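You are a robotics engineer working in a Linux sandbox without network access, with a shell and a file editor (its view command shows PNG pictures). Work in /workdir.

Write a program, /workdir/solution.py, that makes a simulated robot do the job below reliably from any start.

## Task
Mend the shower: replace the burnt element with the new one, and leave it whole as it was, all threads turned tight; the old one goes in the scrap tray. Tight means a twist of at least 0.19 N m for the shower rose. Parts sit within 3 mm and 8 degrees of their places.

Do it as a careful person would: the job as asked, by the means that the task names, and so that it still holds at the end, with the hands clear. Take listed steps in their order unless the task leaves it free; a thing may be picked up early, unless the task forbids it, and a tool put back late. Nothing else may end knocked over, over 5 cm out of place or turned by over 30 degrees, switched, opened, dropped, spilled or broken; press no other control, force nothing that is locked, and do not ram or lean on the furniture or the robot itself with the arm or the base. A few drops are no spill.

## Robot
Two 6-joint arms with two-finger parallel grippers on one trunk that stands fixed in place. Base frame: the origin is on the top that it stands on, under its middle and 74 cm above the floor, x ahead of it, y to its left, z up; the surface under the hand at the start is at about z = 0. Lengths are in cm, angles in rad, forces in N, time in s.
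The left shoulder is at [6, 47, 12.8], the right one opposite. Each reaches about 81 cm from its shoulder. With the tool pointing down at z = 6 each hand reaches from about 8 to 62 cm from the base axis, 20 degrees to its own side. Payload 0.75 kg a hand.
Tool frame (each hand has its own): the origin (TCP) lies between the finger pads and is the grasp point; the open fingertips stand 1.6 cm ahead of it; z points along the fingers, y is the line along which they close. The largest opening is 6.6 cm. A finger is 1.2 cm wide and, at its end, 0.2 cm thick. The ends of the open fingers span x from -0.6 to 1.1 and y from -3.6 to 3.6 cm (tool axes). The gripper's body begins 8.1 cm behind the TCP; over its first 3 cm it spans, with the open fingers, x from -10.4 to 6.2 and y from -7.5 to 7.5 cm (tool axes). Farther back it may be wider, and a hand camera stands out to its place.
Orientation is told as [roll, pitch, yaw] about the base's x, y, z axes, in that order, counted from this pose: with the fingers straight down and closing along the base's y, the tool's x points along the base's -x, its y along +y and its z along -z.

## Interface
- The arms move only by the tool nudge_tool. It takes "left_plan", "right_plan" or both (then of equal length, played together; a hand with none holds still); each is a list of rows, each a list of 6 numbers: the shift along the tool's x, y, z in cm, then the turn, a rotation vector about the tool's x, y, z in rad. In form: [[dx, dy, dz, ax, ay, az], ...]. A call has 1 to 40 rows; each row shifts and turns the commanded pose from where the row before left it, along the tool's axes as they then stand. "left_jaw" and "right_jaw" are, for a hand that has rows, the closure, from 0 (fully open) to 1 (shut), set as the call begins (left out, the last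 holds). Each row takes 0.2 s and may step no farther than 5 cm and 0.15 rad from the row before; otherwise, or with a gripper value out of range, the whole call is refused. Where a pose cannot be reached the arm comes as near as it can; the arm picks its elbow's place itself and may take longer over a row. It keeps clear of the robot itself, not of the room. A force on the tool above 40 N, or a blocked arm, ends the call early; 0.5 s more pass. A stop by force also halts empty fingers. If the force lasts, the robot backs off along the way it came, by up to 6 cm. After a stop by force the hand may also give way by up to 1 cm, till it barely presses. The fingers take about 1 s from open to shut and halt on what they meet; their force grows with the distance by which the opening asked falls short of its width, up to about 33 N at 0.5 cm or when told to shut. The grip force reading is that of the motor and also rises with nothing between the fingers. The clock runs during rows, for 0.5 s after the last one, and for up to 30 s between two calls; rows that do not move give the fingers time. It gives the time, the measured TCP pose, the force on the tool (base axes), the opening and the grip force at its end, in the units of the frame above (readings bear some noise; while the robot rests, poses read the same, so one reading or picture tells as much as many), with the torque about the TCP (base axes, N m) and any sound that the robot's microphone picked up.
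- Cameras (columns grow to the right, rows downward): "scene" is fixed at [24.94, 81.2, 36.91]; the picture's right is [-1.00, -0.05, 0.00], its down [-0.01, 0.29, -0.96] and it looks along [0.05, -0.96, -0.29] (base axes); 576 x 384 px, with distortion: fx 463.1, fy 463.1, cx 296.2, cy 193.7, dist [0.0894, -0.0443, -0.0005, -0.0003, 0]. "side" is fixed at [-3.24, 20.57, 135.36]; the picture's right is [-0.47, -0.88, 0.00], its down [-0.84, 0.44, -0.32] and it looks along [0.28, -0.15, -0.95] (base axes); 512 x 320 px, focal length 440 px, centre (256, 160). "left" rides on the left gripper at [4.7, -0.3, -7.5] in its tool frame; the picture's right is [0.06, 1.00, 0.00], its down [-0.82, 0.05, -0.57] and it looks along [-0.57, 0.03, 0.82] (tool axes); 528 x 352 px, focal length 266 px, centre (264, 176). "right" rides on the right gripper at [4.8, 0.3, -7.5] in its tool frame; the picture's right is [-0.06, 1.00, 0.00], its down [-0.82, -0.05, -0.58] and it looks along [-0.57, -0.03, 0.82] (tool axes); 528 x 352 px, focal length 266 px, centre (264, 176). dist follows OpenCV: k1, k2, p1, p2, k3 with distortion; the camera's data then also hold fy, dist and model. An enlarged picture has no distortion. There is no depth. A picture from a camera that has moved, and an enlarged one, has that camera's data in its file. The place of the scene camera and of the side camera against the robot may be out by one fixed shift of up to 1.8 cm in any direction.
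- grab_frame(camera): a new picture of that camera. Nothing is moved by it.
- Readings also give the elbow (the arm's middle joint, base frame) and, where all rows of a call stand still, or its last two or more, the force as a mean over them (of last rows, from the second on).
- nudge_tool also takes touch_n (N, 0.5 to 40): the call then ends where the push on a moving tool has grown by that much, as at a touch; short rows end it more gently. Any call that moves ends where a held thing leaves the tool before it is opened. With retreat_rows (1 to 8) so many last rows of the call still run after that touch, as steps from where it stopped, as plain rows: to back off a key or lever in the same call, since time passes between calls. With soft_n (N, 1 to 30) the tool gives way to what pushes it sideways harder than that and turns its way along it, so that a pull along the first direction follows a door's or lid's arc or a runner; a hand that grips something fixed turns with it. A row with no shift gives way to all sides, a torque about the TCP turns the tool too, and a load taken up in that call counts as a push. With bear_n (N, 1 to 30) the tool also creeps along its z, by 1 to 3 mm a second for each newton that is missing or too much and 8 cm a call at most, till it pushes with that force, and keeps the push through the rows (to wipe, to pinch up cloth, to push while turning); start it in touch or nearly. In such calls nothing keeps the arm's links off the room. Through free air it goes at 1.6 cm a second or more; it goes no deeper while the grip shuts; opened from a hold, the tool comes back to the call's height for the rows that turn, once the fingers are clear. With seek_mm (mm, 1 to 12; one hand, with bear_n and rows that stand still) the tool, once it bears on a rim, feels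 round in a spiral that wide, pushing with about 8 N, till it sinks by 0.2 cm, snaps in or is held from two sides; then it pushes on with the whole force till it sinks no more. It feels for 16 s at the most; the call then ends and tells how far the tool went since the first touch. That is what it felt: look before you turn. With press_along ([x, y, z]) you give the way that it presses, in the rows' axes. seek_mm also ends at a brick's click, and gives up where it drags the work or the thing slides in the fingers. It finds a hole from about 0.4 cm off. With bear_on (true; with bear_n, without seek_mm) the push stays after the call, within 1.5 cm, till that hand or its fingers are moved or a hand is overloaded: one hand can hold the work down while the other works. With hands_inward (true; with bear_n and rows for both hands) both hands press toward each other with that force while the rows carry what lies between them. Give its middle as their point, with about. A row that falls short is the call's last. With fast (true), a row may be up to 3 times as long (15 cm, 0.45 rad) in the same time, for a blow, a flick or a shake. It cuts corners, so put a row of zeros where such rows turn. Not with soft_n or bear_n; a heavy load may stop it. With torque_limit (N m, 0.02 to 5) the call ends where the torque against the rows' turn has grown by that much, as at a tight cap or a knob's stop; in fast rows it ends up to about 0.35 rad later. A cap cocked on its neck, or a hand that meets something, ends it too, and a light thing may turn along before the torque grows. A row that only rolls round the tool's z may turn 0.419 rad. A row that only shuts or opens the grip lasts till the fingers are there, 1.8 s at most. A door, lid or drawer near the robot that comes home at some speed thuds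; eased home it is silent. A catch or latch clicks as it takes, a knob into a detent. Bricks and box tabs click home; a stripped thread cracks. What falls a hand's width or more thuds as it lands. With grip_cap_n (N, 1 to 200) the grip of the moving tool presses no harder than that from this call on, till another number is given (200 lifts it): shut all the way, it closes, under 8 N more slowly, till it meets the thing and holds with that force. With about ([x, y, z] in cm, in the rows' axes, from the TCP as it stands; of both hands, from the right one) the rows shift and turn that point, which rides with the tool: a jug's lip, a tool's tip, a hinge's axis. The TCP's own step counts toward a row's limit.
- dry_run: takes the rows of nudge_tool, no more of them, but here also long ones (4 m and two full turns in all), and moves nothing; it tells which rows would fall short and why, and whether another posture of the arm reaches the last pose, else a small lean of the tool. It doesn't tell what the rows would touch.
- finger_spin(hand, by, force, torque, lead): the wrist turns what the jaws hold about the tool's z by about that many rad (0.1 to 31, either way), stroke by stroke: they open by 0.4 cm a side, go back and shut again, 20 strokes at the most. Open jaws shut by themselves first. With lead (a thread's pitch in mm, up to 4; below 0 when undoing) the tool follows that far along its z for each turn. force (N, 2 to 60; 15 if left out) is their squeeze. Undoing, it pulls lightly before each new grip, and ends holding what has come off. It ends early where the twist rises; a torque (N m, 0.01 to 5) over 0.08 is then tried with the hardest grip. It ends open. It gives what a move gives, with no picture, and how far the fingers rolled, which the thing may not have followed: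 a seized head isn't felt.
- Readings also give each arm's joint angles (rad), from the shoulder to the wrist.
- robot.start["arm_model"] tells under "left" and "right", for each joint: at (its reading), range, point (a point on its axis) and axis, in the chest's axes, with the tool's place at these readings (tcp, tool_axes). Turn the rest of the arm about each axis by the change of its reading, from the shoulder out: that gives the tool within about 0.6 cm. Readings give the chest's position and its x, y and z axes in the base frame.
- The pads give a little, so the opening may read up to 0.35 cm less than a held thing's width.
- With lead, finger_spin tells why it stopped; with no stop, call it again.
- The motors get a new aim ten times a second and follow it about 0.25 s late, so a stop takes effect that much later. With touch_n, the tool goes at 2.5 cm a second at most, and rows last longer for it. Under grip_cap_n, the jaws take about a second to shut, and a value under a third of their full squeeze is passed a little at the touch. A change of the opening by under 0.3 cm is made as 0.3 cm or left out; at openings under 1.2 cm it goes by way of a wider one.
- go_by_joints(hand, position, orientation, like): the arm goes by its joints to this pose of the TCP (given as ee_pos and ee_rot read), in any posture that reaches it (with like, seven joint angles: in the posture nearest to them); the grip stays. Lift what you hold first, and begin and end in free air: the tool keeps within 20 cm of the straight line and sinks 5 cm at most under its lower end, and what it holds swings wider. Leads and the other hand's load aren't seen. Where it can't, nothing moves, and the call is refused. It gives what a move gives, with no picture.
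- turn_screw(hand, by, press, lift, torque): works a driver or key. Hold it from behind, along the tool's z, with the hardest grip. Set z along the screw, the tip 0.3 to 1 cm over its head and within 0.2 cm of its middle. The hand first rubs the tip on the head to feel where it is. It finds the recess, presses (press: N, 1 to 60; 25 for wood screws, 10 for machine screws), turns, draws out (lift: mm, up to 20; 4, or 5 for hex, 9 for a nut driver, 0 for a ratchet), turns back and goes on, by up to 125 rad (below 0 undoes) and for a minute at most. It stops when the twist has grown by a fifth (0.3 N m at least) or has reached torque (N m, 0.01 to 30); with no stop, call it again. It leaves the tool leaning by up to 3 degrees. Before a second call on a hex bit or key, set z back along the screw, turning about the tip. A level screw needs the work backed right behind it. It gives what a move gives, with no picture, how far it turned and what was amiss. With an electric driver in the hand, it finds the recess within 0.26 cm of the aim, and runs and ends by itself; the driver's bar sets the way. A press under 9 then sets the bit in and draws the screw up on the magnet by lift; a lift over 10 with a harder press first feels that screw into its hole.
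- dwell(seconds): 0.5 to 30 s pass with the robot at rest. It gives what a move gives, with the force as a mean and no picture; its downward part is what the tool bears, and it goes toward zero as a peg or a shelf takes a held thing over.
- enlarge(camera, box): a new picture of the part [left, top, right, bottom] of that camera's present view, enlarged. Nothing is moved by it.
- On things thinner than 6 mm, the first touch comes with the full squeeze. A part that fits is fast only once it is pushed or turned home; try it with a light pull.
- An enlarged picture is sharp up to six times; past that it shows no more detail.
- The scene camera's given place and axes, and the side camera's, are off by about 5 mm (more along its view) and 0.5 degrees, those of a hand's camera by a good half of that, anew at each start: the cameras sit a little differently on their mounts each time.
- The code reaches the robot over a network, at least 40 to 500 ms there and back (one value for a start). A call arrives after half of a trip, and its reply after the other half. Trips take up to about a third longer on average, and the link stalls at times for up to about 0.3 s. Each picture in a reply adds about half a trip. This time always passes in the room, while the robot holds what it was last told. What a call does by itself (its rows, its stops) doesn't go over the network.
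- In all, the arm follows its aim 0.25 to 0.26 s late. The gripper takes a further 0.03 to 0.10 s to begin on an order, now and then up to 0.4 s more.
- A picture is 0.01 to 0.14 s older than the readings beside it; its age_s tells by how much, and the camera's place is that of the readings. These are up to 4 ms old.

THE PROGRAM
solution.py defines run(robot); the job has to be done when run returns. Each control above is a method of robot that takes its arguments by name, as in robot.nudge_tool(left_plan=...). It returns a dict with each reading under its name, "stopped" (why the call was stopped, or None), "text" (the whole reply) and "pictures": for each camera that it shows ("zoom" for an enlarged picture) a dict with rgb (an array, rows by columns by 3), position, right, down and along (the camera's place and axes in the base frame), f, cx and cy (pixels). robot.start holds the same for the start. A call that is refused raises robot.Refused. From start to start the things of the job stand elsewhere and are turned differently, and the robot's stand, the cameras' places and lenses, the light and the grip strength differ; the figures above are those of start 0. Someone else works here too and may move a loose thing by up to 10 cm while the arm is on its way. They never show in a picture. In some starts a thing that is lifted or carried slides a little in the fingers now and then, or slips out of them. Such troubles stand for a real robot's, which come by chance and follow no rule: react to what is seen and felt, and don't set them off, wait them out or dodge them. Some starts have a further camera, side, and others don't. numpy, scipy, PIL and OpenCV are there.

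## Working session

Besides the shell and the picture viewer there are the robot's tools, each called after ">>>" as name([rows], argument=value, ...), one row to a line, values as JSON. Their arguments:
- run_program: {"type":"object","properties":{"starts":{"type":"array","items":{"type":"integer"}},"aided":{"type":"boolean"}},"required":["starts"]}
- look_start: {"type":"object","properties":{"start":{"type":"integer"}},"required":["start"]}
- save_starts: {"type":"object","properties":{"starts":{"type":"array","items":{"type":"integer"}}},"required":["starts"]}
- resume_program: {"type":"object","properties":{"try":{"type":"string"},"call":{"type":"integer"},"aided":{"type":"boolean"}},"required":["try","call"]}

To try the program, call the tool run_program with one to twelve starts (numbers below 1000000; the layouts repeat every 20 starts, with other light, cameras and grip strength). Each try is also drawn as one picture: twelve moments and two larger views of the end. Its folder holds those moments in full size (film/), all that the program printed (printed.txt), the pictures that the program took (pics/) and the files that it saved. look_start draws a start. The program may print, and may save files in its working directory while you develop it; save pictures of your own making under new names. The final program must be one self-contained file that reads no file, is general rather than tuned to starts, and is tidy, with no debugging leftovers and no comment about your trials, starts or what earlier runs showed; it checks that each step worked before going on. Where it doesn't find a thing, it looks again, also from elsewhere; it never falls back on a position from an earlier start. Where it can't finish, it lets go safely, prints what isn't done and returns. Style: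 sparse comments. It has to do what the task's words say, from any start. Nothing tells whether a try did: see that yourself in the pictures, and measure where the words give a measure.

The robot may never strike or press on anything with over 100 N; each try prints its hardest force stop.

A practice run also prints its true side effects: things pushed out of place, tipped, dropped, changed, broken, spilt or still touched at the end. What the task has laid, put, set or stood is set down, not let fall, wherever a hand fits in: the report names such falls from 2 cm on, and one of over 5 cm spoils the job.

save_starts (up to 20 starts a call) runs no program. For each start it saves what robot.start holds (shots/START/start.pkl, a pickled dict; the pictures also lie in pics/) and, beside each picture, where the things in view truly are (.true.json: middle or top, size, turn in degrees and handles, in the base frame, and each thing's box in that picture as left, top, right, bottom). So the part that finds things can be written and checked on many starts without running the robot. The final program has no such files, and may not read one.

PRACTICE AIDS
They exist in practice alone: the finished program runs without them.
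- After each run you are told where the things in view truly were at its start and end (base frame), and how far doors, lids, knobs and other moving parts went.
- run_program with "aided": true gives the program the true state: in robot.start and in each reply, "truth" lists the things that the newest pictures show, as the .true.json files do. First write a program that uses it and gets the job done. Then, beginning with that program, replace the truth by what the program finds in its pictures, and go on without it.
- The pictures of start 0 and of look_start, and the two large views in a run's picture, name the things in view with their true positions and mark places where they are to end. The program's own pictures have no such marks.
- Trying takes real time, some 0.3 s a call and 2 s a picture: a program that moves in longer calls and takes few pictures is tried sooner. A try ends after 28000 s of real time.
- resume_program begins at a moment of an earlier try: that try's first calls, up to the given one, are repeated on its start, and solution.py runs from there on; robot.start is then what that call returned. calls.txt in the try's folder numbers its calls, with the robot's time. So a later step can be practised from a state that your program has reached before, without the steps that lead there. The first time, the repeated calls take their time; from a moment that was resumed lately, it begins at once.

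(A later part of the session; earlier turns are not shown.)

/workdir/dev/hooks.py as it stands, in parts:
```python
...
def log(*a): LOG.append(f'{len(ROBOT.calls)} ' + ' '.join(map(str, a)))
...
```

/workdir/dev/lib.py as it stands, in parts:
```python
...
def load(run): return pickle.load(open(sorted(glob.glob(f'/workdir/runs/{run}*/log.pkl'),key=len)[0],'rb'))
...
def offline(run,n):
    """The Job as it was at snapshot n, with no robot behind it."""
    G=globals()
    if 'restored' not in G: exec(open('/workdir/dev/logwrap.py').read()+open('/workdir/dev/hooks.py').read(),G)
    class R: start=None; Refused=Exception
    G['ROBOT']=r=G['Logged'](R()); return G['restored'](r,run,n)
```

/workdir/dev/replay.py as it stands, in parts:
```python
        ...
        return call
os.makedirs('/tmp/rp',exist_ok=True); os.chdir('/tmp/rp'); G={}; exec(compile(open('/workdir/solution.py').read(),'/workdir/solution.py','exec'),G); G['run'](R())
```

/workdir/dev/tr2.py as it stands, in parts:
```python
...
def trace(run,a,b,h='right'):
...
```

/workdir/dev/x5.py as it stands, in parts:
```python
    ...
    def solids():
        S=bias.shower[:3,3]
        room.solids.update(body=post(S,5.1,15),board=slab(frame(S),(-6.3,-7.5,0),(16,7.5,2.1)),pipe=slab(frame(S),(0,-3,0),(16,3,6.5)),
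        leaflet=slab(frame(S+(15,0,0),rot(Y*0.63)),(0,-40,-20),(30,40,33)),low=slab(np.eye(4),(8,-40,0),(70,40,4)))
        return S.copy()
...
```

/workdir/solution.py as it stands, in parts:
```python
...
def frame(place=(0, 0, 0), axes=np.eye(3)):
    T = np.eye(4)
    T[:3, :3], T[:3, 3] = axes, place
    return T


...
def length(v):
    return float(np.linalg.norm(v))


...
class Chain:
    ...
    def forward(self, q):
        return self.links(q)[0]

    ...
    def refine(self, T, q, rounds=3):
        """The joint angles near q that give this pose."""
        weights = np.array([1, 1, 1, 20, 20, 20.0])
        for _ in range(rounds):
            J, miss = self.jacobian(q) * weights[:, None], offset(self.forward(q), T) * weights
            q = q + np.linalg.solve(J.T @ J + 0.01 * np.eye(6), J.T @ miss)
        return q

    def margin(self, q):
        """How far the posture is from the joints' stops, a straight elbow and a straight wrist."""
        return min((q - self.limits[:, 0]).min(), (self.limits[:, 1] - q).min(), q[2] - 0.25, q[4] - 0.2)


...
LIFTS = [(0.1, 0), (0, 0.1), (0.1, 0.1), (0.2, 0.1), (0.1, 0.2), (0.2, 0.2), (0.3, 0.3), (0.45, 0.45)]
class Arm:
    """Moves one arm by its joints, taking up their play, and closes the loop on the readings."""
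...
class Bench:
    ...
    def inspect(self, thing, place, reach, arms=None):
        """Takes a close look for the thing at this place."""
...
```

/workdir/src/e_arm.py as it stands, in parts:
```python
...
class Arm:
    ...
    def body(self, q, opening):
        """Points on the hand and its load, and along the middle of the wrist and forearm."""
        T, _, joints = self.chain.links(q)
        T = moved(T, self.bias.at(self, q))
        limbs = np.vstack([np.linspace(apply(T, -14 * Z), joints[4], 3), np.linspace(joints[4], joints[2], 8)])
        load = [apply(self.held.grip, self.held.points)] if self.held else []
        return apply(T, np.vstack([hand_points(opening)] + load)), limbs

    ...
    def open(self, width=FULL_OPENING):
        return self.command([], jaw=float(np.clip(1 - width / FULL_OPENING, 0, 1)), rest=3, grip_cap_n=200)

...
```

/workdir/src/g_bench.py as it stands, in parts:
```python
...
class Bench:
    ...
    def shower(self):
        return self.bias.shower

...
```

```bash
cd /workdir && cat > dev/route2.py <<'EOF'
exec(open('/workdir/dev/lib.py').read())
import re as _re
def gaps(a,q):
    hand,limbs=a.body(q,a.opening)
    return {k:(round(float(s(hand).min()),1),round(float(s(limbs).min()-5),1)) for k,s in a.room.solids.items() if k!=a.hand}
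for d in sorted(glob.glob('/workdir/runs/05[17]_*')+glob.glob('/workdir/runs/044_*')+glob.glob('/workdir/runs/042_*')):
    RUN=os.path.basename(d)
    if not os.path.exists(d+'/log.pkl'): continue
    ns=[int(l.split()[0]) for l in open(d+'/trace.txt') if '> put_cup_back' in l][:1]
    for n in ns:
        try: J=offline(RUN,n)
        except Exception as e: print(RUN,'x',e); continue
        g=gaps(J.right,J.right.q); print(RUN,n,J.shower[:2,3].round(1),{k:v for k,v in g.items() if min(v)<2.5})
EOF
python3 dev/route2.py
```

```text
042_start520 268 [36.4 -9.5] {}
042_start521 247 [27.1 -9.8] {'trunk': (5.9, -0.3)}
042_start523 261 [37.1 -4.8] {}
042_start524 261 [ 36.5 -15.1] {}
042_start525 317 [ 26.5 -14.9] {'trunk': (8.0, 2.1)}
042_start529 306 [ 35.9 -14.7] {}
042_start532 303 [ 36.2 -10.6] {}
042_start533 337 [ 36.  -14.9] {'new element': (2.3, 11.8)}
042_start535 244 [ 36.4 -15.1] {}
042_start536 261 [ 36.1 -15. ] {}
042_start537 262 [36.6 -9.6] {}
042_start538 260 [ 36.4 -14.7] {}
044_start542 253 [ 37.  -14.9] {}
044_start544 274 [ 36.4 -15.1] {}
044_start546 283 [ 36.8 -15.5] {}
044_start547 240 [ 36.5 -15.7] {}
044_start548 286 [ 36.4 -15.1] {}
044_start549 280 [ 36.  -14.7] {}
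044_start550 268 [ 31.2 -10. ] {}
044_start553 266 [ 35.9 -14.9] {}
044_start554 321 [27.2 -5.5] {}
044_start556 276 [ 36.1 -15. ] {}
044_start559 278 [36.9 -5.4] {}
044_start569 275 [ 36.  -14.7] {}
051_start700 266 [36.4 -9.5] {}
051_start701 239 [27.1 -9.8] {'trunk': (6.2, 1.7)}
051_start702 267 [ 37.  -14.9] {}
051_start703 285 [37.2 -4.8] {}
051_start705 284 [ 26.5 -14.9] {'trunk': (7.4, 0.6)}
051_start708 267 [ 36.5 -15.1] {}
051_start710 271 [ 31.2 -10. ] {'trunk': (9.6, 2.4)}
051_start711 280 [ 37.  -14.7] {}
051_start714 281 [27.1 -5.4] {'trunk': (4.8, 1.4)}
051_start715 274 [ 36.4 -15.1] {}
051_start717 279 [36.6 -9.6] {}
051_start718 304 [ 36.4 -14.8] {}
057_start614 298 [27.2 -5.5] {'trunk': (4.8, -2.2)}
057_start617 304 [36.6 -9.6] {}
```

```bash
cd /workdir && nproc && cat > dev/route3.py <<'EOF'
# replays a logged run with its own build; at each route compares the shared allowance with one per solid
import sys,pickle,os,glob,io,contextlib,time
d=sys.argv[1]; L=pickle.load(open(d+'/log.pkl','rb')); src=open(d+'/solution.py').read(); tag=os.path.basename(d)
class R:
    start=L['start']; k=0
    class Refused(Exception): pass
    def __getattr__(s,name):
        def call(**kw):
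            n,kw0,r=L['calls'][R.k]; R.k+=1; assert n==name,(R.k,n,name); return r
        return call
os.makedirs('/tmp/rp/'+tag,exist_ok=True); os.chdir('/tmp/rp/'+tag); G={}; exec(compile(src,'x','exec'),G)
G['Logged'].save=lambda s:None
exec('''
OUT=[]; CASES=[]
def gaps(self,q):
    hand,limbs=self.body(q,self.opening)
    return np.array([min(s(hand).min(),s(limbs).min()-5) for k,s in self.room.solids.items() if k!=self.hand])
def pts(a,b): return np.linspace(a,b,int(np.abs((b-a)*[30,30,25,12,12,6]).max())+3)[1:]
def new_route(self,goal):
    ends=[(self.chain.forward(q)[:3,3],gaps(self,q)-0.3) for q in (self.q,goal)]
    def clear(a,b,gap):
        for q in pts(a,b):
            place=self.chain.forward(q)[:3,3]
            wanted=np.minimum(*(has+0.15*length(place-end) for end,has in ends))
            if self.chain.margin(q)<-0.05 or any(gaps(self,q)<np.minimum(wanted,gap)): return False
        return True
    def raised(q,by): return q-by*np.array([0,1,0,0,0,0])
    start,chance=self.q,np.random.default_rng(0)
    out,back=(self.chain.refine(self.chain.forward(q)@frame(-5*Z),q) for q in (start,goal))
    ways=[[]]+[[raised(start,a),raised(goal,b)] for a,b in LIFTS]
    ways+=[[out,raised(out,a),raised(back,b),back] for a,b in LIFTS]
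    for k in range(60):
        between=start+(goal-start)*chance.choice([0,0.5,1],6)+chance.normal(0,0.005*k,6)
        ways.append([raised(start,0.15),raised(between,0.25),raised(goal,0.15)])
    for gap,(i,way) in itertools.product((2.5,1.2,0.3),enumerate(ways)):
        if all(clear(a,b,gap) for a,b in zip([start]+way,way+[goal])): return gap,i,way+[goal]
    return None,None,None
def worst(self,way):
    names=[k for k in self.room.solids if k!=self.hand]
    e=np.minimum(gaps(self,self.q),gaps(self,way[-1])); g=np.min([gaps(self,q) for a,b in zip([self.q]+way,way) for q in pts(a,b)],0)
    return {k:(round(float(x),1),round(float(y),1)) for k,x,y in zip(names,g,e) if x<min(1.2,y-0.35)}
_route=Arm.route
def route(self,goal):
    import inspect; who=inspect.stack()[2].function
    t=_time.process_time(); gap,i,nw=new_route(self,goal); t=_time.process_time()-t
    try: old=_route(self,goal)
    except Blocked: OUT.append((len(ROBOT.calls),who,'oldblocked',gap,i,t,{},{})); raise
    same=nw is not None and len(nw)==len(old) and np.allclose(nw,old)
    OUT.append((len(ROBOT.calls),who,'same' if same else 'diff',gap,i,t,worst(self,old),{} if same or nw is None else worst(self,nw)))
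    return old
Arm.route=route
''',G)
err=None
with contextlib.redirect_stdout(io.StringIO()):
    try: G['run'](R())
    except Exception as e: err=repr(e)
pickle.dump((tag,R.k,len(L['calls']),err,G['OUT']),open('/tmp/rp/'+tag+'.pkl','wb'))
EOF
rm -rf /tmp/rp; mkdir -p /tmp/rp; time (ls -d /workdir/runs/057_* /workdir/runs/051_* /workdir/runs/044_* | OMP_NUM_THREADS=1 OPENBLAS_NUM_THREADS=1 timeout 560 xargs -P $(nproc) -n1 python3 dev/route3.py); ls /tmp/rp/*.pkl | wc -l
```

```text
2
26
real	6m39.708s
user	12m23.512s
sys	0m17.788s
```

```bash
cd /workdir && cat > dev/route4.py <<'EOF'
import glob,pickle,collections
C=collections.Counter(); lv=collections.Counter()
for f in sorted(glob.glob('/tmp/rp/*.pkl')):
    tag,k,n,err,O=pickle.load(open(f,'rb'))
    if err or k!=n: print(tag,'replay stopped',k,n,err)
    for o in O:
        C[o[2]]+=1; lv[o[3]]+=1
        if o[3]!=2.5 or o[6] or o[7] or o[5]>2: print(tag,o[0],o[1],o[2],'gap',o[3],'way',o[4],'t %.1f'%o[5],'old',o[6],'new',o[7])
print(C,lv)
EOF
python3 dev/route4.py
```

```text
044_start547 290 enter same gap 1.2 way 9 t 0.3 old {} new {}
044_start554 201 take same gap 0.3 way 0 t 3.8 old {} new {}
044_start556 223 take same gap 1.2 way 0 t 2.7 old {} new {}
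051_start714 204 set_down same gap 0.3 way 5 t 0.9 old {'rose': (0.9, 5.1)} new {}
057_start614 239 take same gap 0.3 way 0 t 5.4 old {'trunk': (0.9, 1.4)} new {}
057_start614 254 enter same gap 0.3 way 3 t 1.0 old {'body': (1.1, 2.7)} new {}
057_start614 298 take diff gap 2.5 way 4 t 0.1 old {'body': (0.4, 4.5), 'new element': (-0.8, 3.0)} new {}
Counter({'same': 1274, 'diff': 2}) Counter({2.5: 1270, 0.3: 4, 1.2: 2})
```

```bash
cd /workdir && cat src/c_shapes.py; sed -n 120,275p src/b_view.py; grep -n "sound\|\.distance(" src/*.py dev/hooks.py
```

```text
# ---------------------------------------------------------------- the fingers (tool frame)

def finger_corners(opening, side):
    """Upper and lower corner of the tip, and far points on the lower and the outer edge."""
    corners = np.array([[0.6, 0, 1.6], [0.6, 0.17, 1.6], [-0.384, 0, 1.6],
                        [-1.879, 0.416, -2.5], [1.132, 1.474, -1.2]])
    return (corners + Y * opening / 2) * [1, side, 1]


def fingers_model(opening):
    def edges(eye):
        parts = []
        for side in (1, -1):
            top, outer, low, low_far, outer_far = finger_corners(opening, side)
            parts += [segment(0.88 * top + 0.12 * low, 0.88 * low + 0.12 * top, 12, -side * Y),
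                      segment(0.96 * low + 0.04 * low_far, low_far, 24, -side * Y),
                      segment(0.95 * outer + 0.05 * outer_far, outer_far, 24, X + 0.3 * Z)]
        return np.vstack(parts)
    return edges


def hide_fingers(view, tool, opening):
    for side in (1, -1):
        top, outer, low, low_far, outer_far = finger_corners(opening, side)
        wedge = [top, outer, low, low + 1.5 * (low_far - low), outer + 2.2 * (outer_far - outer)]
        root = [(x, side * (opening / 2 + y), -4.6) for x in (-2.55, 2.7) for y in (1.0, 8)]
        for points in (wedge, root):
            view.hide(apply(tool, points), grow=2 + view.f / 200)


# ---------------------------------------------------------------- the shower (frame: under its axis, x along the pipe)

BOARD = np.array([[-6.17, -7.44, 0.31], [13.38, 7.44, 2.03]])
PIPE = frame((0, 0, 5.13), rot(Y * np.pi / 2))
PIPE_RADIUS, PIPE_END = 1.08, 13.5
BODY = [(3.5, 1.8), (4.97, 4.5), (4.97, 7.4)]
SEAT = 7.5
ROSE, ROSE_FACE = [(5.04, 0.0), (5.04, 1.49), (2.74, 5.17), (2.74, 7.2)], (2.38, 7.37)
NECK_OUTER, NECK_INNER, NECK_TOP, FLOOR = 4.59, 4.21, 8.68, 7.6
PEDESTAL, PEDESTAL_TOP = 1.78, 8.78
HOLE_RADIUS, PIN_SPACING, PIN_RADIUS, PIN_LENGTH = 0.24, 0.75, 0.18, 0.89
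FOOT = np.array([[-0.55, -1.29, 0.0], [0.55, 1.29, 0.61]])
CORE = [(0.65, 0.5), (0.65, 0.95), (0.9, 1.0), (0.9, 3.65), (0.97, 3.7), (0.97, 4.47)]
TRAY, TRAY_FLOOR = np.array([[-5.0, -6.5, 0.0], [5.0, 6.5, 3.0]]), 0.4
CUP = [(2.1, 0.0), (2.1, 6.29), (1.91, 6.41)]


def placed(edges, pose):
    R = pose[:3, :3].T
    return np.hstack([apply(pose, edges[:, :3]), edges[:, 3:6] @ R, edges[:, 6:] @ R])


def slim(profile, by=0.04):
    return [(r - by, min(z, profile[-1][1] - by)) for r, z in profile]


class Shape:
    """edges(eye) gives the candidate edges, inside(points) tells what hides them."""

    def __init__(self, edges, inside, size):
        self.edges, self.inside, self.size = edges, inside, size

    def __call__(self, eye):
        return unhidden(self.edges(eye), eye, self.inside, self.size)

    def at(self, pose):
        back = inv(pose)
        return Shape(lambda eye: placed(self.edges(apply(back, eye)), pose),
                     lambda points: self.inside(apply(back, points)), self.size)

    def blank(self):
        """The shape as a mere cover, with no edges of its own."""
        return Shape(lambda eye: np.zeros((0, 9)), self.inside, self.size)

    def __add__(self, other):
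        return Shape(lambda eye: np.vstack([self.edges(eye), other.edges(eye)]),
                     lambda points: self.inside(points) | other.inside(points), max(self.size, other.size))


def base_edges(eye):
    return np.vstack([box_edges(eye, *BOARD, 1.0),
                      placed(flanks(apply(inv(PIPE), eye), (PIPE_RADIUS, 5.5), (PIPE_RADIUS, PIPE_END), 10, -1), PIPE),
                      flanks(eye, (5.01, 4.5), (5.01, 7.2), 5, -1)])


def in_base(points):
    pipe = [(PIPE_RADIUS - 0.05, 0), (PIPE_RADIUS - 0.05, PIPE_END)]
    return (in_box(points, BOARD[0] + 0.05, BOARD[1] - 0.05) | in_lathe(points, BODY)
            | in_lathe(apply(inv(PIPE), points), pipe))


def rose_edges(eye):
    skirt, shoulder, neck, top = ROSE
    return np.vstack([ring(*shoulder, 48), ring(*neck, 24), ring(*top, 32), ring(*ROSE_FACE, 40, 1),
                      flanks(eye, skirt, shoulder, 4, -1), flanks(eye, shoulder, neck, 10, -1),
                      flanks(eye, (neck[0], neck[1] + 0.2), (top[0], top[1] - 0.3), 6)])


def in_rose(points):
    return in_lathe(points, slim(ROSE))


def rose_contour(eye):
    """Only the edges with free air behind them: the creases of a toppled rose hardly show."""
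    edges = np.vstack([rose_edges(eye), ring(*ROSE[0], 48)])
    return unhidden(edges, 2 * edges[:, :3] - eye, in_rose, 12)


def socket_edges(eye):
    holes = [ring(HOLE_RADIUS, PEDESTAL_TOP, 12, 1, (0, side * PIN_SPACING)) for side in (1, -1)]
    return np.vstack([ring(NECK_OUTER, NECK_TOP, 48, -1), ring(NECK_INNER, NECK_TOP, 72, 1),
                      ring(PEDESTAL, NECK_TOP, 24, -1), ring(PEDESTAL, FLOOR, 16, 1)] + holes)


def in_socket(points):
    radius, z = np.hypot(points[..., 0], points[..., 1]), points[..., 2]
    wall = (radius > NECK_INNER + 0.04) & (radius < NECK_OUTER - 0.04) & (z < NECK_TOP - 0.04)
    return (z > 7) & (wall | (radius < PEDESTAL - 0.04) & (z < NECK_TOP - 0.04))


def cup_edges(eye):
    foot, shoulder, top = CUP
    bevel = top if length(eye[:2]) > 3 else shoulder  # it does not show from straight above
    return np.vstack([ring(*foot, 48), ring(*shoulder, 40), ring(*bevel, 40), flanks(eye, foot, shoulder, 20)])


def element_edges(eye):
    low, high = CORE[-2:]
    edges = [box_edges(eye, *FOOT, 0.17, 0.12), flanks(eye, (low[0], low[1] + 0.1), (high[0], high[1] - 0.1), 6),
             ring(*low, 24), ring(high[0] - 0.03, high[1], 24)]
    for pin in ((0, PIN_SPACING), (0, -PIN_SPACING)):
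        edges += [flanks(eye, (PIN_RADIUS, 0.15 - PIN_LENGTH), (PIN_RADIUS, -0.08), 6, 0, pin),
                  ring(0.1, -PIN_LENGTH, 6, 0, pin)]
    return np.vstack(edges)


def in_element(points):
    pin = [(PIN_RADIUS - 0.03, 0.08 - PIN_LENGTH), (PIN_RADIUS - 0.03, 0)]
    return (in_box(points, FOOT[0] + 0.08, FOOT[1] - 0.08) | in_lathe(points, slim(CORE))
            | in_lathe(points, pin, (0, PIN_SPACING)) | in_lathe(points, pin, (0, -PIN_SPACING)))


BASE_SHAPE = Shape(base_edges, in_base, 14) + Shape(socket_edges, in_socket, 10)
ROSE_SHAPE, TOPPLED_ROSE_SHAPE = Shape(rose_edges, in_rose, 12), Shape(rose_contour, in_rose, 12)
CUP_SHAPE = Shape(cup_edges, lambda points: in_lathe(points, slim(CUP)), 8)
ELEMENT_SHAPE = Shape(element_edges, in_element, 4)
TRAY_SHAPE = Shape(lambda eye: box_edges(eye, *TRAY, 0.4, 0.2), lambda points: in_box(points, 0, 0), 1)
def ring(radius, z, count, bright=0, centre=(0, 0)):
    """bright is +1 where the outside is the brighter, -1 for the inside."""
    a = np.arange(count) * 2 * np.pi / count
    out = np.c_[np.cos(a), np.sin(a), 0 * a]
    return np.hstack([out * radius + [*centre, z], np.cross(Z, out), out * bright])


def flanks(eye, low, high, count, bright=0, centre=(0, 0)):
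    """The two outline edges of a cone from (radius, z) low to high, as seen from eye."""
    (r0, z0), (r1, z1) = low, high
    middle = np.array([*centre, 0.0])
    eye = eye - middle
    cosine = (r0 + (r1 - r0) / (z1 - z0) * (eye[2] - z0)) / max(length(eye[:2]), 1e-6)
    if abs(cosine) > 0.97:
        return np.zeros((0, 9))
    sides = [level(heading(eye) + s * np.arccos(cosine)) for s in (1, -1)]
    return np.vstack([segment(middle + d * r0 + Z * z0, middle + d * r1 + Z * z1, count, d * bright)
                      for d in sides])


def box_edges(eye, low, high, spacing, rounding=0.0, bright=0):
    """The edges of a box that face the eye; of a rounded box, only its outline."""
    edges, ends = [np.zeros((0, 9))], np.array([np.add(low, rounding), np.subtract(high, rounding)])
    facing = np.array([eye < ends[0], eye > ends[1]])
    for k in range(3):
        i, j = (k + 1) % 3, (k + 2) % 3
        for si, sj in ((0, 0), (0, 1), (1, 0), (1, 1)):
            faces = int(facing[si, i]) + int(facing[sj, j])
            if faces == 1 or (faces == 2 and not rounding):
                a, b = ends.copy()
                a[i], a[j] = b[i], b[j] = ends[si, i], ends[sj, j]
                out = unit(np.cross(b - a, eye - a))
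                out *= np.sign(out @ (a - ends.mean(0)))
                a, b = a + 0.04 * (b - a) + rounding * out, b - 0.04 * (b - a) + rounding * out
                edges.append(segment(a, b, max(2, int(length(b - a) / spacing)), out * bright))
    return np.vstack(edges)


def in_lathe(points, profile, centre=(0, 0)):
    """Whether points lie inside a solid of revolution given by (radius, z) pairs."""
    radii, heights = np.array(profile).T
    radius = np.hypot(points[..., 0] - centre[0], points[..., 1] - centre[1])
    return radius < np.interp(points[..., 2], heights, radii, left=0, right=0)


def in_box(points, low, high):
    return np.all((points > low) & (points < high), -1)


def unhidden(edges, eye, solid, reach):
    steps = 0.12 + reach * np.linspace(0, 1, 48) ** 1.5
    path = edges[:, None, :3] + unit(eye - edges[:, :3])[:, None] * steps[:, None]
    return edges[~solid(path).any(1)]


def outline(view, model, pose):
    """The model's visible edges with their pixels, normals and expected contrast signs."""
    edges = model(apply(inv(pose), view.pose[:3, 3]))
    pixels = view.project(apply(pose, edges[:, :3]))
    along = view.project(apply(pose, edges[:, :3] + 0.01 * edges[:, 3:6])) - pixels
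    normals = unit(along[:, ::-1] * [1, -1])
    toward = view.project(apply(pose, edges[:, :3] + 0.01 * edges[:, 6:9])) - pixels
    return edges, pixels, normals, np.sign((toward * normals).sum(1))


def contrast(view, pixels, normals, signs):
    """Edge strength across the normals; pixels has one row of places for each edge point."""
    gx, gy = (view.sample(g, pixels) for g in view.slopes())
    nx, ny = normals[:, 0, None, None], normals[:, 1, None, None]
    across, along = gx * nx + gy * ny, gy * nx - gx * ny
    strength = np.linalg.norm(across, axis=-1) - 0.7 * np.linalg.norm(along, axis=-1)
    wrong = across[..., 0] * signs[:, None] < 0
    return np.where(wrong | ~view.shows(pixels), 0, np.maximum(strength, 0))


def match_edges(view, model, pose, reach):
    """Looks for each visible edge point within reach pixels across the edge."""
    edges, pixels, normals, signs = outline(view, model, pose)
    seen = view.shows(pixels, 3)
    edges, pixels, normals, signs = edges[seen], pixels[seen], normals[seen], signs[seen]
    if not len(edges):
        return edges, pixels, normals, np.zeros(0)
    steps = np.arange(-reach - 1, reach + 1.01, 0.5)
    c = contrast(view, pixels[:, None] + normals[:, None] * steps[:, None], normals, signs)
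    before, here, after = c[:, :-2], c[:, 1:-1], c[:, 2:]
    merit = here / (here + 0.04) * np.exp(-0.5 * (steps[1:-1] / reach) ** 2)
    merit[(here < before) | (here < after)] = 0
    rows, best = np.arange(len(c)), merit.argmax(1)
    b, h, a = before[rows, best], here[rows, best], after[rows, best]
    offset = steps[1:-1][best] + 0.25 * np.clip((a - b) / np.maximum(2 * h - a - b, 1e-6), -1, 1)
    weights = np.where((merit[rows, best] > 0) & (h > 0.008), h / (h + 0.02), 0)
    return edges, pixels + normals * offset[:, None], normals, weights


class Fit:
    """A fitted pose, the share of its outline that the picture bears out, and how well it is fixed."""

    def __init__(self, pose, support=0.0, count=0, information=None):
        self.pose, self.support, self.count, self.information = pose, support, count, information


def fit_outline(view, model, pose, spread, reaches=(8, 5, 3, 2), prior=None):
    """Refines a pose on the picture's edges; spread is how far it may be from prior, in its own axes."""
    prior = pose if prior is None else prior
    spread = np.asarray(spread, float)
    for reach in reaches:
        edges, found, normals, weights = match_edges(view, model, pose, reach)
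        if np.count_nonzero(weights) < 10:
            return Fit(pose)
        for _ in range(4):
            def misses(x):
                return ((view.project(apply(pose @ twist(x), edges[:, :3])) - found) * normals).sum(1)
            miss = misses(np.zeros(6))
            slope = np.array([misses(step) - miss for step in np.eye(6) * 1e-4]).T * 1e4
            w = 0.5 * weights / (1 + (miss / (0.35 * reach)) ** 2) ** 2
            normal = slope.T @ (slope * w[:, None]) + np.diag(spread ** -2)
            pull = slope.T @ (w * miss) + untwist(inv(prior) @ pose) / spread ** 2
            pose = pose @ twist(-np.linalg.solve(normal, pull))
    edges, found, normals, weights = match_edges(view, model, pose, 2)
    if len(edges) < 10:
        return Fit(pose)
    miss = ((view.project(apply(pose, edges[:, :3])) - found) * normals).sum(1)
    return Fit(pose, float(np.mean((weights > 0.4) & (abs(miss) < 1.3))), len(edges), normal)


def search_outline(view, model, poses, reach, keep=3):
    """Slides each pose across the picture by up to reach cm; gives the best placings."""
    maps, results = view.responses(), []
    height, width = maps[0].shape
    for pose in poses:
        _, pixels, normals, signs = outline(view, model, pose)
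        if len(pixels) < 10:
            continue
        span = int(min(reach * view.scale_at(pose[:3, 3]) / 2, 90)) + 1
        facing = normals * np.where(signs == 0, 1, signs)[:, None]
        kinds = np.rint(np.arctan2(facing[:, 1], facing[:, 0]) * 8 / np.pi).astype(int) % 16
        kinds = np.where(signs == 0, 16 + kinds % 8, kinds)
        score = np.zeros((2 * span + 1, 2 * span + 1), np.float32)
        corners = np.rint(np.clip(pixels, -9000, 9000) / 2).astype(int) - span
        for (u, v), kind in zip(corners, kinds):
            u0, u1 = max(u, 0), min(u + 2 * span + 1, width)
            v0, v1 = max(v, 0), min(v + 2 * span + 1, height)
            if u0 < u1 and v0 < v1:
                score[v0 - v:v1 - v, u0 - u:u1 - u] += maps[kind][v0:v1, u0:u1]
        move = 2.0 * (np.array(np.unravel_index(score.argmax(), score.shape))[::-1] - span)
        eye, spot = view.pose[:3, 3], view.project(pose[:3, 3])
        swing = turn_onto(view.rays(spot), view.rays(spot + move))
        results.append((score.max() / len(pixels), frame(eye + swing @ (pose[:3, 3] - eye), pose[:3, :3])))
    return [pose for _, pose in sorted(results, key=lambda r: -r[0])[:keep]]


def locate(view, model, poses, reach, spread, keep=4, prior=None):
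    """The best fit of the model within reach of any of these poses."""
    guesses = search_outline(view, model, poses, reach, keep) + (poses if len(poses) == 1 else [])
    fits = [fit_outline(view, model, pose, spread, WIDE_REACHES, prior) for pose in guesses]
    return max(fits, key=lambda fit: fit.support * fit.count ** 0.2, default=Fit(np.eye(4)))
src/e_arm.py:96:        self.sound, self.held, self.table_tint = None, None, 0.0
src/e_arm.py:108:        self.sound = ([self.sound] + re.findall('snap|pop', str(reply.get('heard'))))[-1]
src/e_arm.py:173:        return min(self.room.distance(hand, but), self.room.distance(limbs, but) - 5)
src/h_job.py:300:        arm.sound = None
src/h_job.py:302:        if arm.sound == 'pop' and self.seated:
src/h_job.py:305:        arm.sound = None
src/h_job.py:307:        self.force(arm, -Z, lambda: arm.sound == 'snap' or length(arm.pose[:2, 3] - start) > creep)
src/h_job.py:313:        part.done = arm.sound == 'snap' and abs(off[2]) < 0.3
src/h_job.py:463:        arm.sound = None
src/h_job.py:510:        self.cup.done = arm.sound != 'pop'
dev/hooks.py:51:        a.__dict__.update(S['arms'][a.hand]); a.held = T.get(a.held); a.sound = getattr(a, 'sound', None)
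```

```bash
cd /workdir && python3 - <<'EOF'
import glob,collections
C=collections.Counter()
for f in sorted(glob.glob('runs/0[345]*/trace.txt')):
    last='';step=''
    for l in open(f):
        w=l.split()
        if len(w)>2 and w[1]=='>':
            if w[2] not in('check_grip','measure','inspect'): last=w[2]
            if w[2].startswith(('take_','put_','scrap_','fit_')): step=w[2]
        if len(w)>2 and w[1]=='!!':
            for s in ('snap','pop','thud','crack'):
                if s in l:
                    C[(s,step,last)]+=1
                    if (s,last) not in (('snap','force'),('pop','pull'),('pop','force')): print(f.split('/')[1],step,last,l.strip()[:90])
print(*sorted(C.items()),sep='\n')
EOF
```

```text
033_start200 scrap_burnt take 158 !! left  pop [-8.1 15.5  0.1] 1.75
033_start201 scrap_burnt take 157 !! left  pop [  4.3 -13.6   0.2] 1.76
033_start203 scrap_burnt take 149 !! left  pop [-4.4  7.4  2.5] 1.75
033_start204 scrap_burnt take 155 !! left  pop [-8.8 18.   0.1] 1.75
033_start205 scrap_burnt take 164 !! left  pop [-3.9 14.6 -0.5] 1.73
033_start206 scrap_burnt take 156 !! left  pop [-5.  11.7  1.2] 1.75
033_start206 put_rose_back start_thread 393 !! right  pop [-1.4  2.2 11.2] 5.31
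033_start206 put_rose_back start_thread 394 !! right  snap [-1.3  0.1  4.2] 5.31
033_start207 scrap_burnt take 150 !! left  pop [-9.9 23.3  0.4] 1.73
033_start208 scrap_burnt take 154 !! left  pop [-8.5 21.2 -0.6] 1.73
033_start210 scrap_burnt take 152 !! left  pop [  2.9 -10.5  -0.2] 1.77
033_start35 scrap_burnt take 159 !! left  pop [-4.7  9.6  2.8] 1.75
035_start211 scrap_burnt take 156 !! left  pop [-3.7  7.6  1.9] 1.75
035_start212 scrap_burnt take 158 !! left  pop [-7.2 18.2  0.4] 1.76
035_start213 scrap_burnt take 157 !! left  pop [-7.6 18.3 -0.3] 1.74
035_start214 scrap_burnt take 160 !! left  pop [ 3.1 -8.1 -4.2] 1.74
035_start214 put_cup_back take 239 !! right  pop [-0.2  2.   4.8] 6.58
035_start215 scrap_burnt take 155 !! left  pop [-11.1  21.4   0.6] 1.76
035_start216 scrap_burnt take 158 !! left  pop [ 2.3 -6.9 -3.8] 1.73
035_start217 take_cup_off take 117 !! right  pop [ 6.1  8.9 -0.2] 4.06
035_start218 scrap_burnt take 158 !! left  pop [-9.2 22.4  0.2] 1.77
035_start219 scrap_burnt take 161 !! left  pop [  7.7 -15.3  -0.3] 1.78
035_start228 scrap_burnt take 153 !! left  pop [-9.7 21.5 -0.4] 1.74
035_start229 scrap_burnt take 158 !! left  pop [  6.7 -12.3  -3.7] 1.75
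036_start300 scrap_burnt take 163 !! left  pop [  6.2 -10.4  -0.4] 1.74
036_start301 scrap_burnt take 173 !! left  pop [-2.3  3.8  2.7] 1.66
036_start302 take_cup_off take 122 !! right  pop [ 2.   1.8 -5.7] 4.09
036_start302 scrap_burnt take 160 !! left  pop [ 4.7 -8.  -0.1] 1.71
036_start303 scrap_burnt take 163 !! left  pop [-8.4 13.4  0.4] 1.74
036_start303 put_rose_back start_thread 465 !! right  pop [ 4.8  4.4 10.6] 5.36
036_start303 put_rose_back start_thread 466 !! right  snap [ 6.6 10.2 18.6] 5.36
036_start304 take_cup_off take 116 !! right  pop [8.7 8.2 0.7] 4.1
036_start304 scrap_burnt take 155 !! left  pop [-5.6 13.   0.4] 1.73
036_start305 scrap_burnt take 160 !! left  pop [  3.3 -11.   -2.2] 1.76
036_start306 scrap_burnt take 157 !! left  pop [-0.6  1.6 -6.2] 1.75
036_start307 scrap_burnt take 159 !! left  pop [-8.6 21.9 -0.2] 1.75
036_start310 scrap_burnt take 202 !! left  pop [  8.  -14.2   0. ] 1.76
036_start312 scrap_burnt take 185 !! left  pop [-9.5 17.8 -0.8] 1.72
036_start313 take_cup_off take 118 !! right  pop [5.7 5.7 0.2] 4.08
036_start313 scrap_burnt take 163 !! left  pop [  4.7 -10.2  -3.2] 1.75
041_start506 scrap_burnt take 157 !! left  pop [  9.3 -22.1   0.3] 1.72
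041_start507 put_rose_back start_thread 335 !! right  pop [ 1.9  2.3 10.9] 5.38
041_start507 put_rose_back start_thread 336 !! right  snap [ 1.5  2.  10.4] 5.38
041_start509 scrap_burnt take 157 !! left  pop [ 2.4 -1.3 -6.3] 1.75
041_start510 scrap_burnt take 159 !! left  pop [-1.   1.2 -6. ] 1.74
041_start511 scrap_burnt take 158 !! left  pop [  6.8 -13.    0.7] 1.76
041_start512 scrap_burnt take 212 !! left  pop [  7.4 -11.6  -0.5] 1.77
041_start513 scrap_burnt take 152 !! left  pop [-6.2 12.8  1.8] 1.74
041_start514 scrap_burnt take 158 !! left  pop [-3.6 10.1 -0.2] 1.71
041_start515 scrap_burnt take 148 !! left  pop [-5.8 13.3  1.2] 1.76
041_start516 scrap_burnt take 158 !! left  pop [-6.2 11.6  1.4] 1.75
042_start521 scrap_burnt take 159 !! left  pop [ 0.7 -0.5 -7.5] 1.78
042_start523 scrap_burnt take 157 !! left  pop [-9.5 14.4 -1.2] 1.72
042_start524 scrap_burnt take 151 !! left  pop [-5.2 10.9  0.7] 1.74
042_start525 scrap_burnt take 160 !! left  pop [-2.4  9.7  1.5] 1.7
042_start529 scrap_burnt take 161 !! left  pop [-5.7 10.9  0.2] 1.75
042_start532 scrap_burnt take 154 !! left  pop [-6.9 14.3  0.3] 1.75
042_start533 scrap_burnt take 162 !! left  pop [-1.3  0.6 -5.9] 1.72
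042_start535 scrap_burnt take 160 !! left  pop [-7.8 15.3 -0.2] 1.71
042_start536 scrap_burnt take 151 !! left  pop [-4.7  9.7  1.7] 1.73
042_start536 put_rose_back start_thread 358 !! right  pop [-2.8 -2.5 12. ] 5.38
042_start536 put_rose_back start_thread 359 !! right  snap [-8.1 -8.   5.8] 5.41
042_start538 scrap_burnt take 151 !! left  pop [-10.   22.1   0.8] 1.77
044_start544 scrap_burnt take 155 !! left  pop [ 1.6 -5.6 -3.5] 1.76
044_start544 put_rose_back start_thread 370 !! right  pop [0.  1.8 4.3] 5.34
044_start544 put_rose_back start_thread 371 !! right  snap [2.5 2.7 7.7] 5.34
044_start546 scrap_burnt take 153 !! left  pop [-7.6 17.9  0.2] 1.73
044_start547 take_cup_off take 120 !! right  pop [7.8 6.4 0.8] 4.1
044_start547 scrap_burnt take 162 !! left  pop [-9.3 20.   0. ] 1.76
044_start548 scrap_burnt take 160 !! left  pop [-1.1  2.6 -5.5] 1.73
044_start549 scrap_burnt take 159 !! left  pop [-9.1 19.5 -0.1] 1.76
044_start550 scrap_burnt take 154 !! left  pop [-1.9  3.   0.4] 1.73
044_start553 scrap_burnt take 156 !! left  pop [ 2.7 -4.1 -5.5] 1.73
044_start554 scrap_burnt take 169 !! left  pop [-5.  12.4  0.7] 1.72
044_start556 scrap_burnt take 158 !! left  pop [-11.5  21.4  -0.3] 1.71
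044_start559 scrap_burnt take 153 !! left  pop [-4.   9.   1.6] 1.78
044_start569 scrap_burnt take 159 !! left  pop [-12.1  20.4  -0.5] 1.74
049_start320 scrap_burnt take 153 !! left  pop [-7.9 13.6  0.4] 1.74
049_start321 scrap_burnt take 159 !! left  pop [-3.9 11.6  0.2] 1.69
049_start323 take_cup_off take 113 !! right  pop [ 8.8 11.3  0.3] 4.04
049_start323 scrap_burnt take 151 !! left  pop [-7.2 13.3  1. ] 1.72
049_start324 scrap_burnt take 155 !! left  pop [ 2.8 -6.9 -5.4] 1.74
049_start326 scrap_burnt take 160 !! left  pop [-6.2 14.5  0.1] 1.73
049_start326 put_rose_back start_thread 402 !! right  pop [10.8 11.3 14.9] 5.33
049_start326 put_rose_back start_thread 403 !! right  snap [ 6.7  8.1 15.8] 5.33
049_start329 scrap_burnt take 152 !! left  pop [-11.8  20.9  -0.3] 1.73
049_start330 scrap_burnt take 154 !! left  pop [  4.5 -11.3  -0.6] 1.75
049_start333 take_cup_off take 114 !! right  pop [ 6.3  7.1 -0.5] 4.08
049_start333 scrap_burnt take 158 !! left  pop [-4.6  9.1  2.3] 1.74
049_start334 scrap_burnt take 165 !! left  pop [  5.8 -15.4   0.5] 1.75
049_start336 take_cup_off take 116 !! right  pop [6.3 6.6 0. ] 4.08
049_start336 scrap_burnt take 160 !! left  pop [-2.8  6.   4.1] 1.73
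051_start701 scrap_burnt take 154 !! left  pop [  3.2 -10.6   0.3] 1.71
051_start702 scrap_burnt take 151 !! left  pop [-9.  19.3 -0.1] 1.75
051_start705 scrap_burnt take 167 !! left  pop [  2.2 -11.7  -4. ] 1.74
051_start708 scrap_burnt take 155 !! left  pop [-6.7 11.2  2.6] 1.7
051_start710 scrap_burnt take 156 !! left  pop [ 2.4 -7.3 -5. ] 1.7
051_start711 take_cup_off take 114 !! right  pop [ 0.3  1.2 -4.9] 4.09
051_start711 scrap_burnt take 157 !! left  pop [-5.2 10.   0.7] 1.74
051_start715 take_cup_off take 115 !! right  pop [ 2.8  3.9 -0.8] 4.09
051_start715 scrap_burnt take 156 !! left  pop [-3.9  7.9  1.8] 1.71
051_start717 scrap_burnt take 159 !! left  pop [-6.5 13.6  0.5] 1.76
051_start718 scrap_burnt take 161 !! left  pop [-10.   22.    0.5] 1.76
057_start614 put_cup_back take 299 !! right  pop [ 1.7 -0.8  6.8] 6.6
057_start617 scrap_burnt take 155 !! left  pop [-7.9 14.1  0.1] 1.76
(('pop', 'put_cup_back', 'take'), 2)
(('pop', 'put_rose_back', 'start_thread'), 6)
(('pop', 'scrap_burnt', 'pull'), 16)
(('pop', 'scrap_burnt', 'take'), 81)
(('pop', 'take_cup_off', 'pull'), 88)
(('pop', 'take_cup_off', 'take'), 10)
(('snap', 'fit_new', 'force'), 99)
(('snap', 'put_cup_back', 'force'), 100)
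(('snap', 'put_rose_back', 'start_thread'), 6)
```

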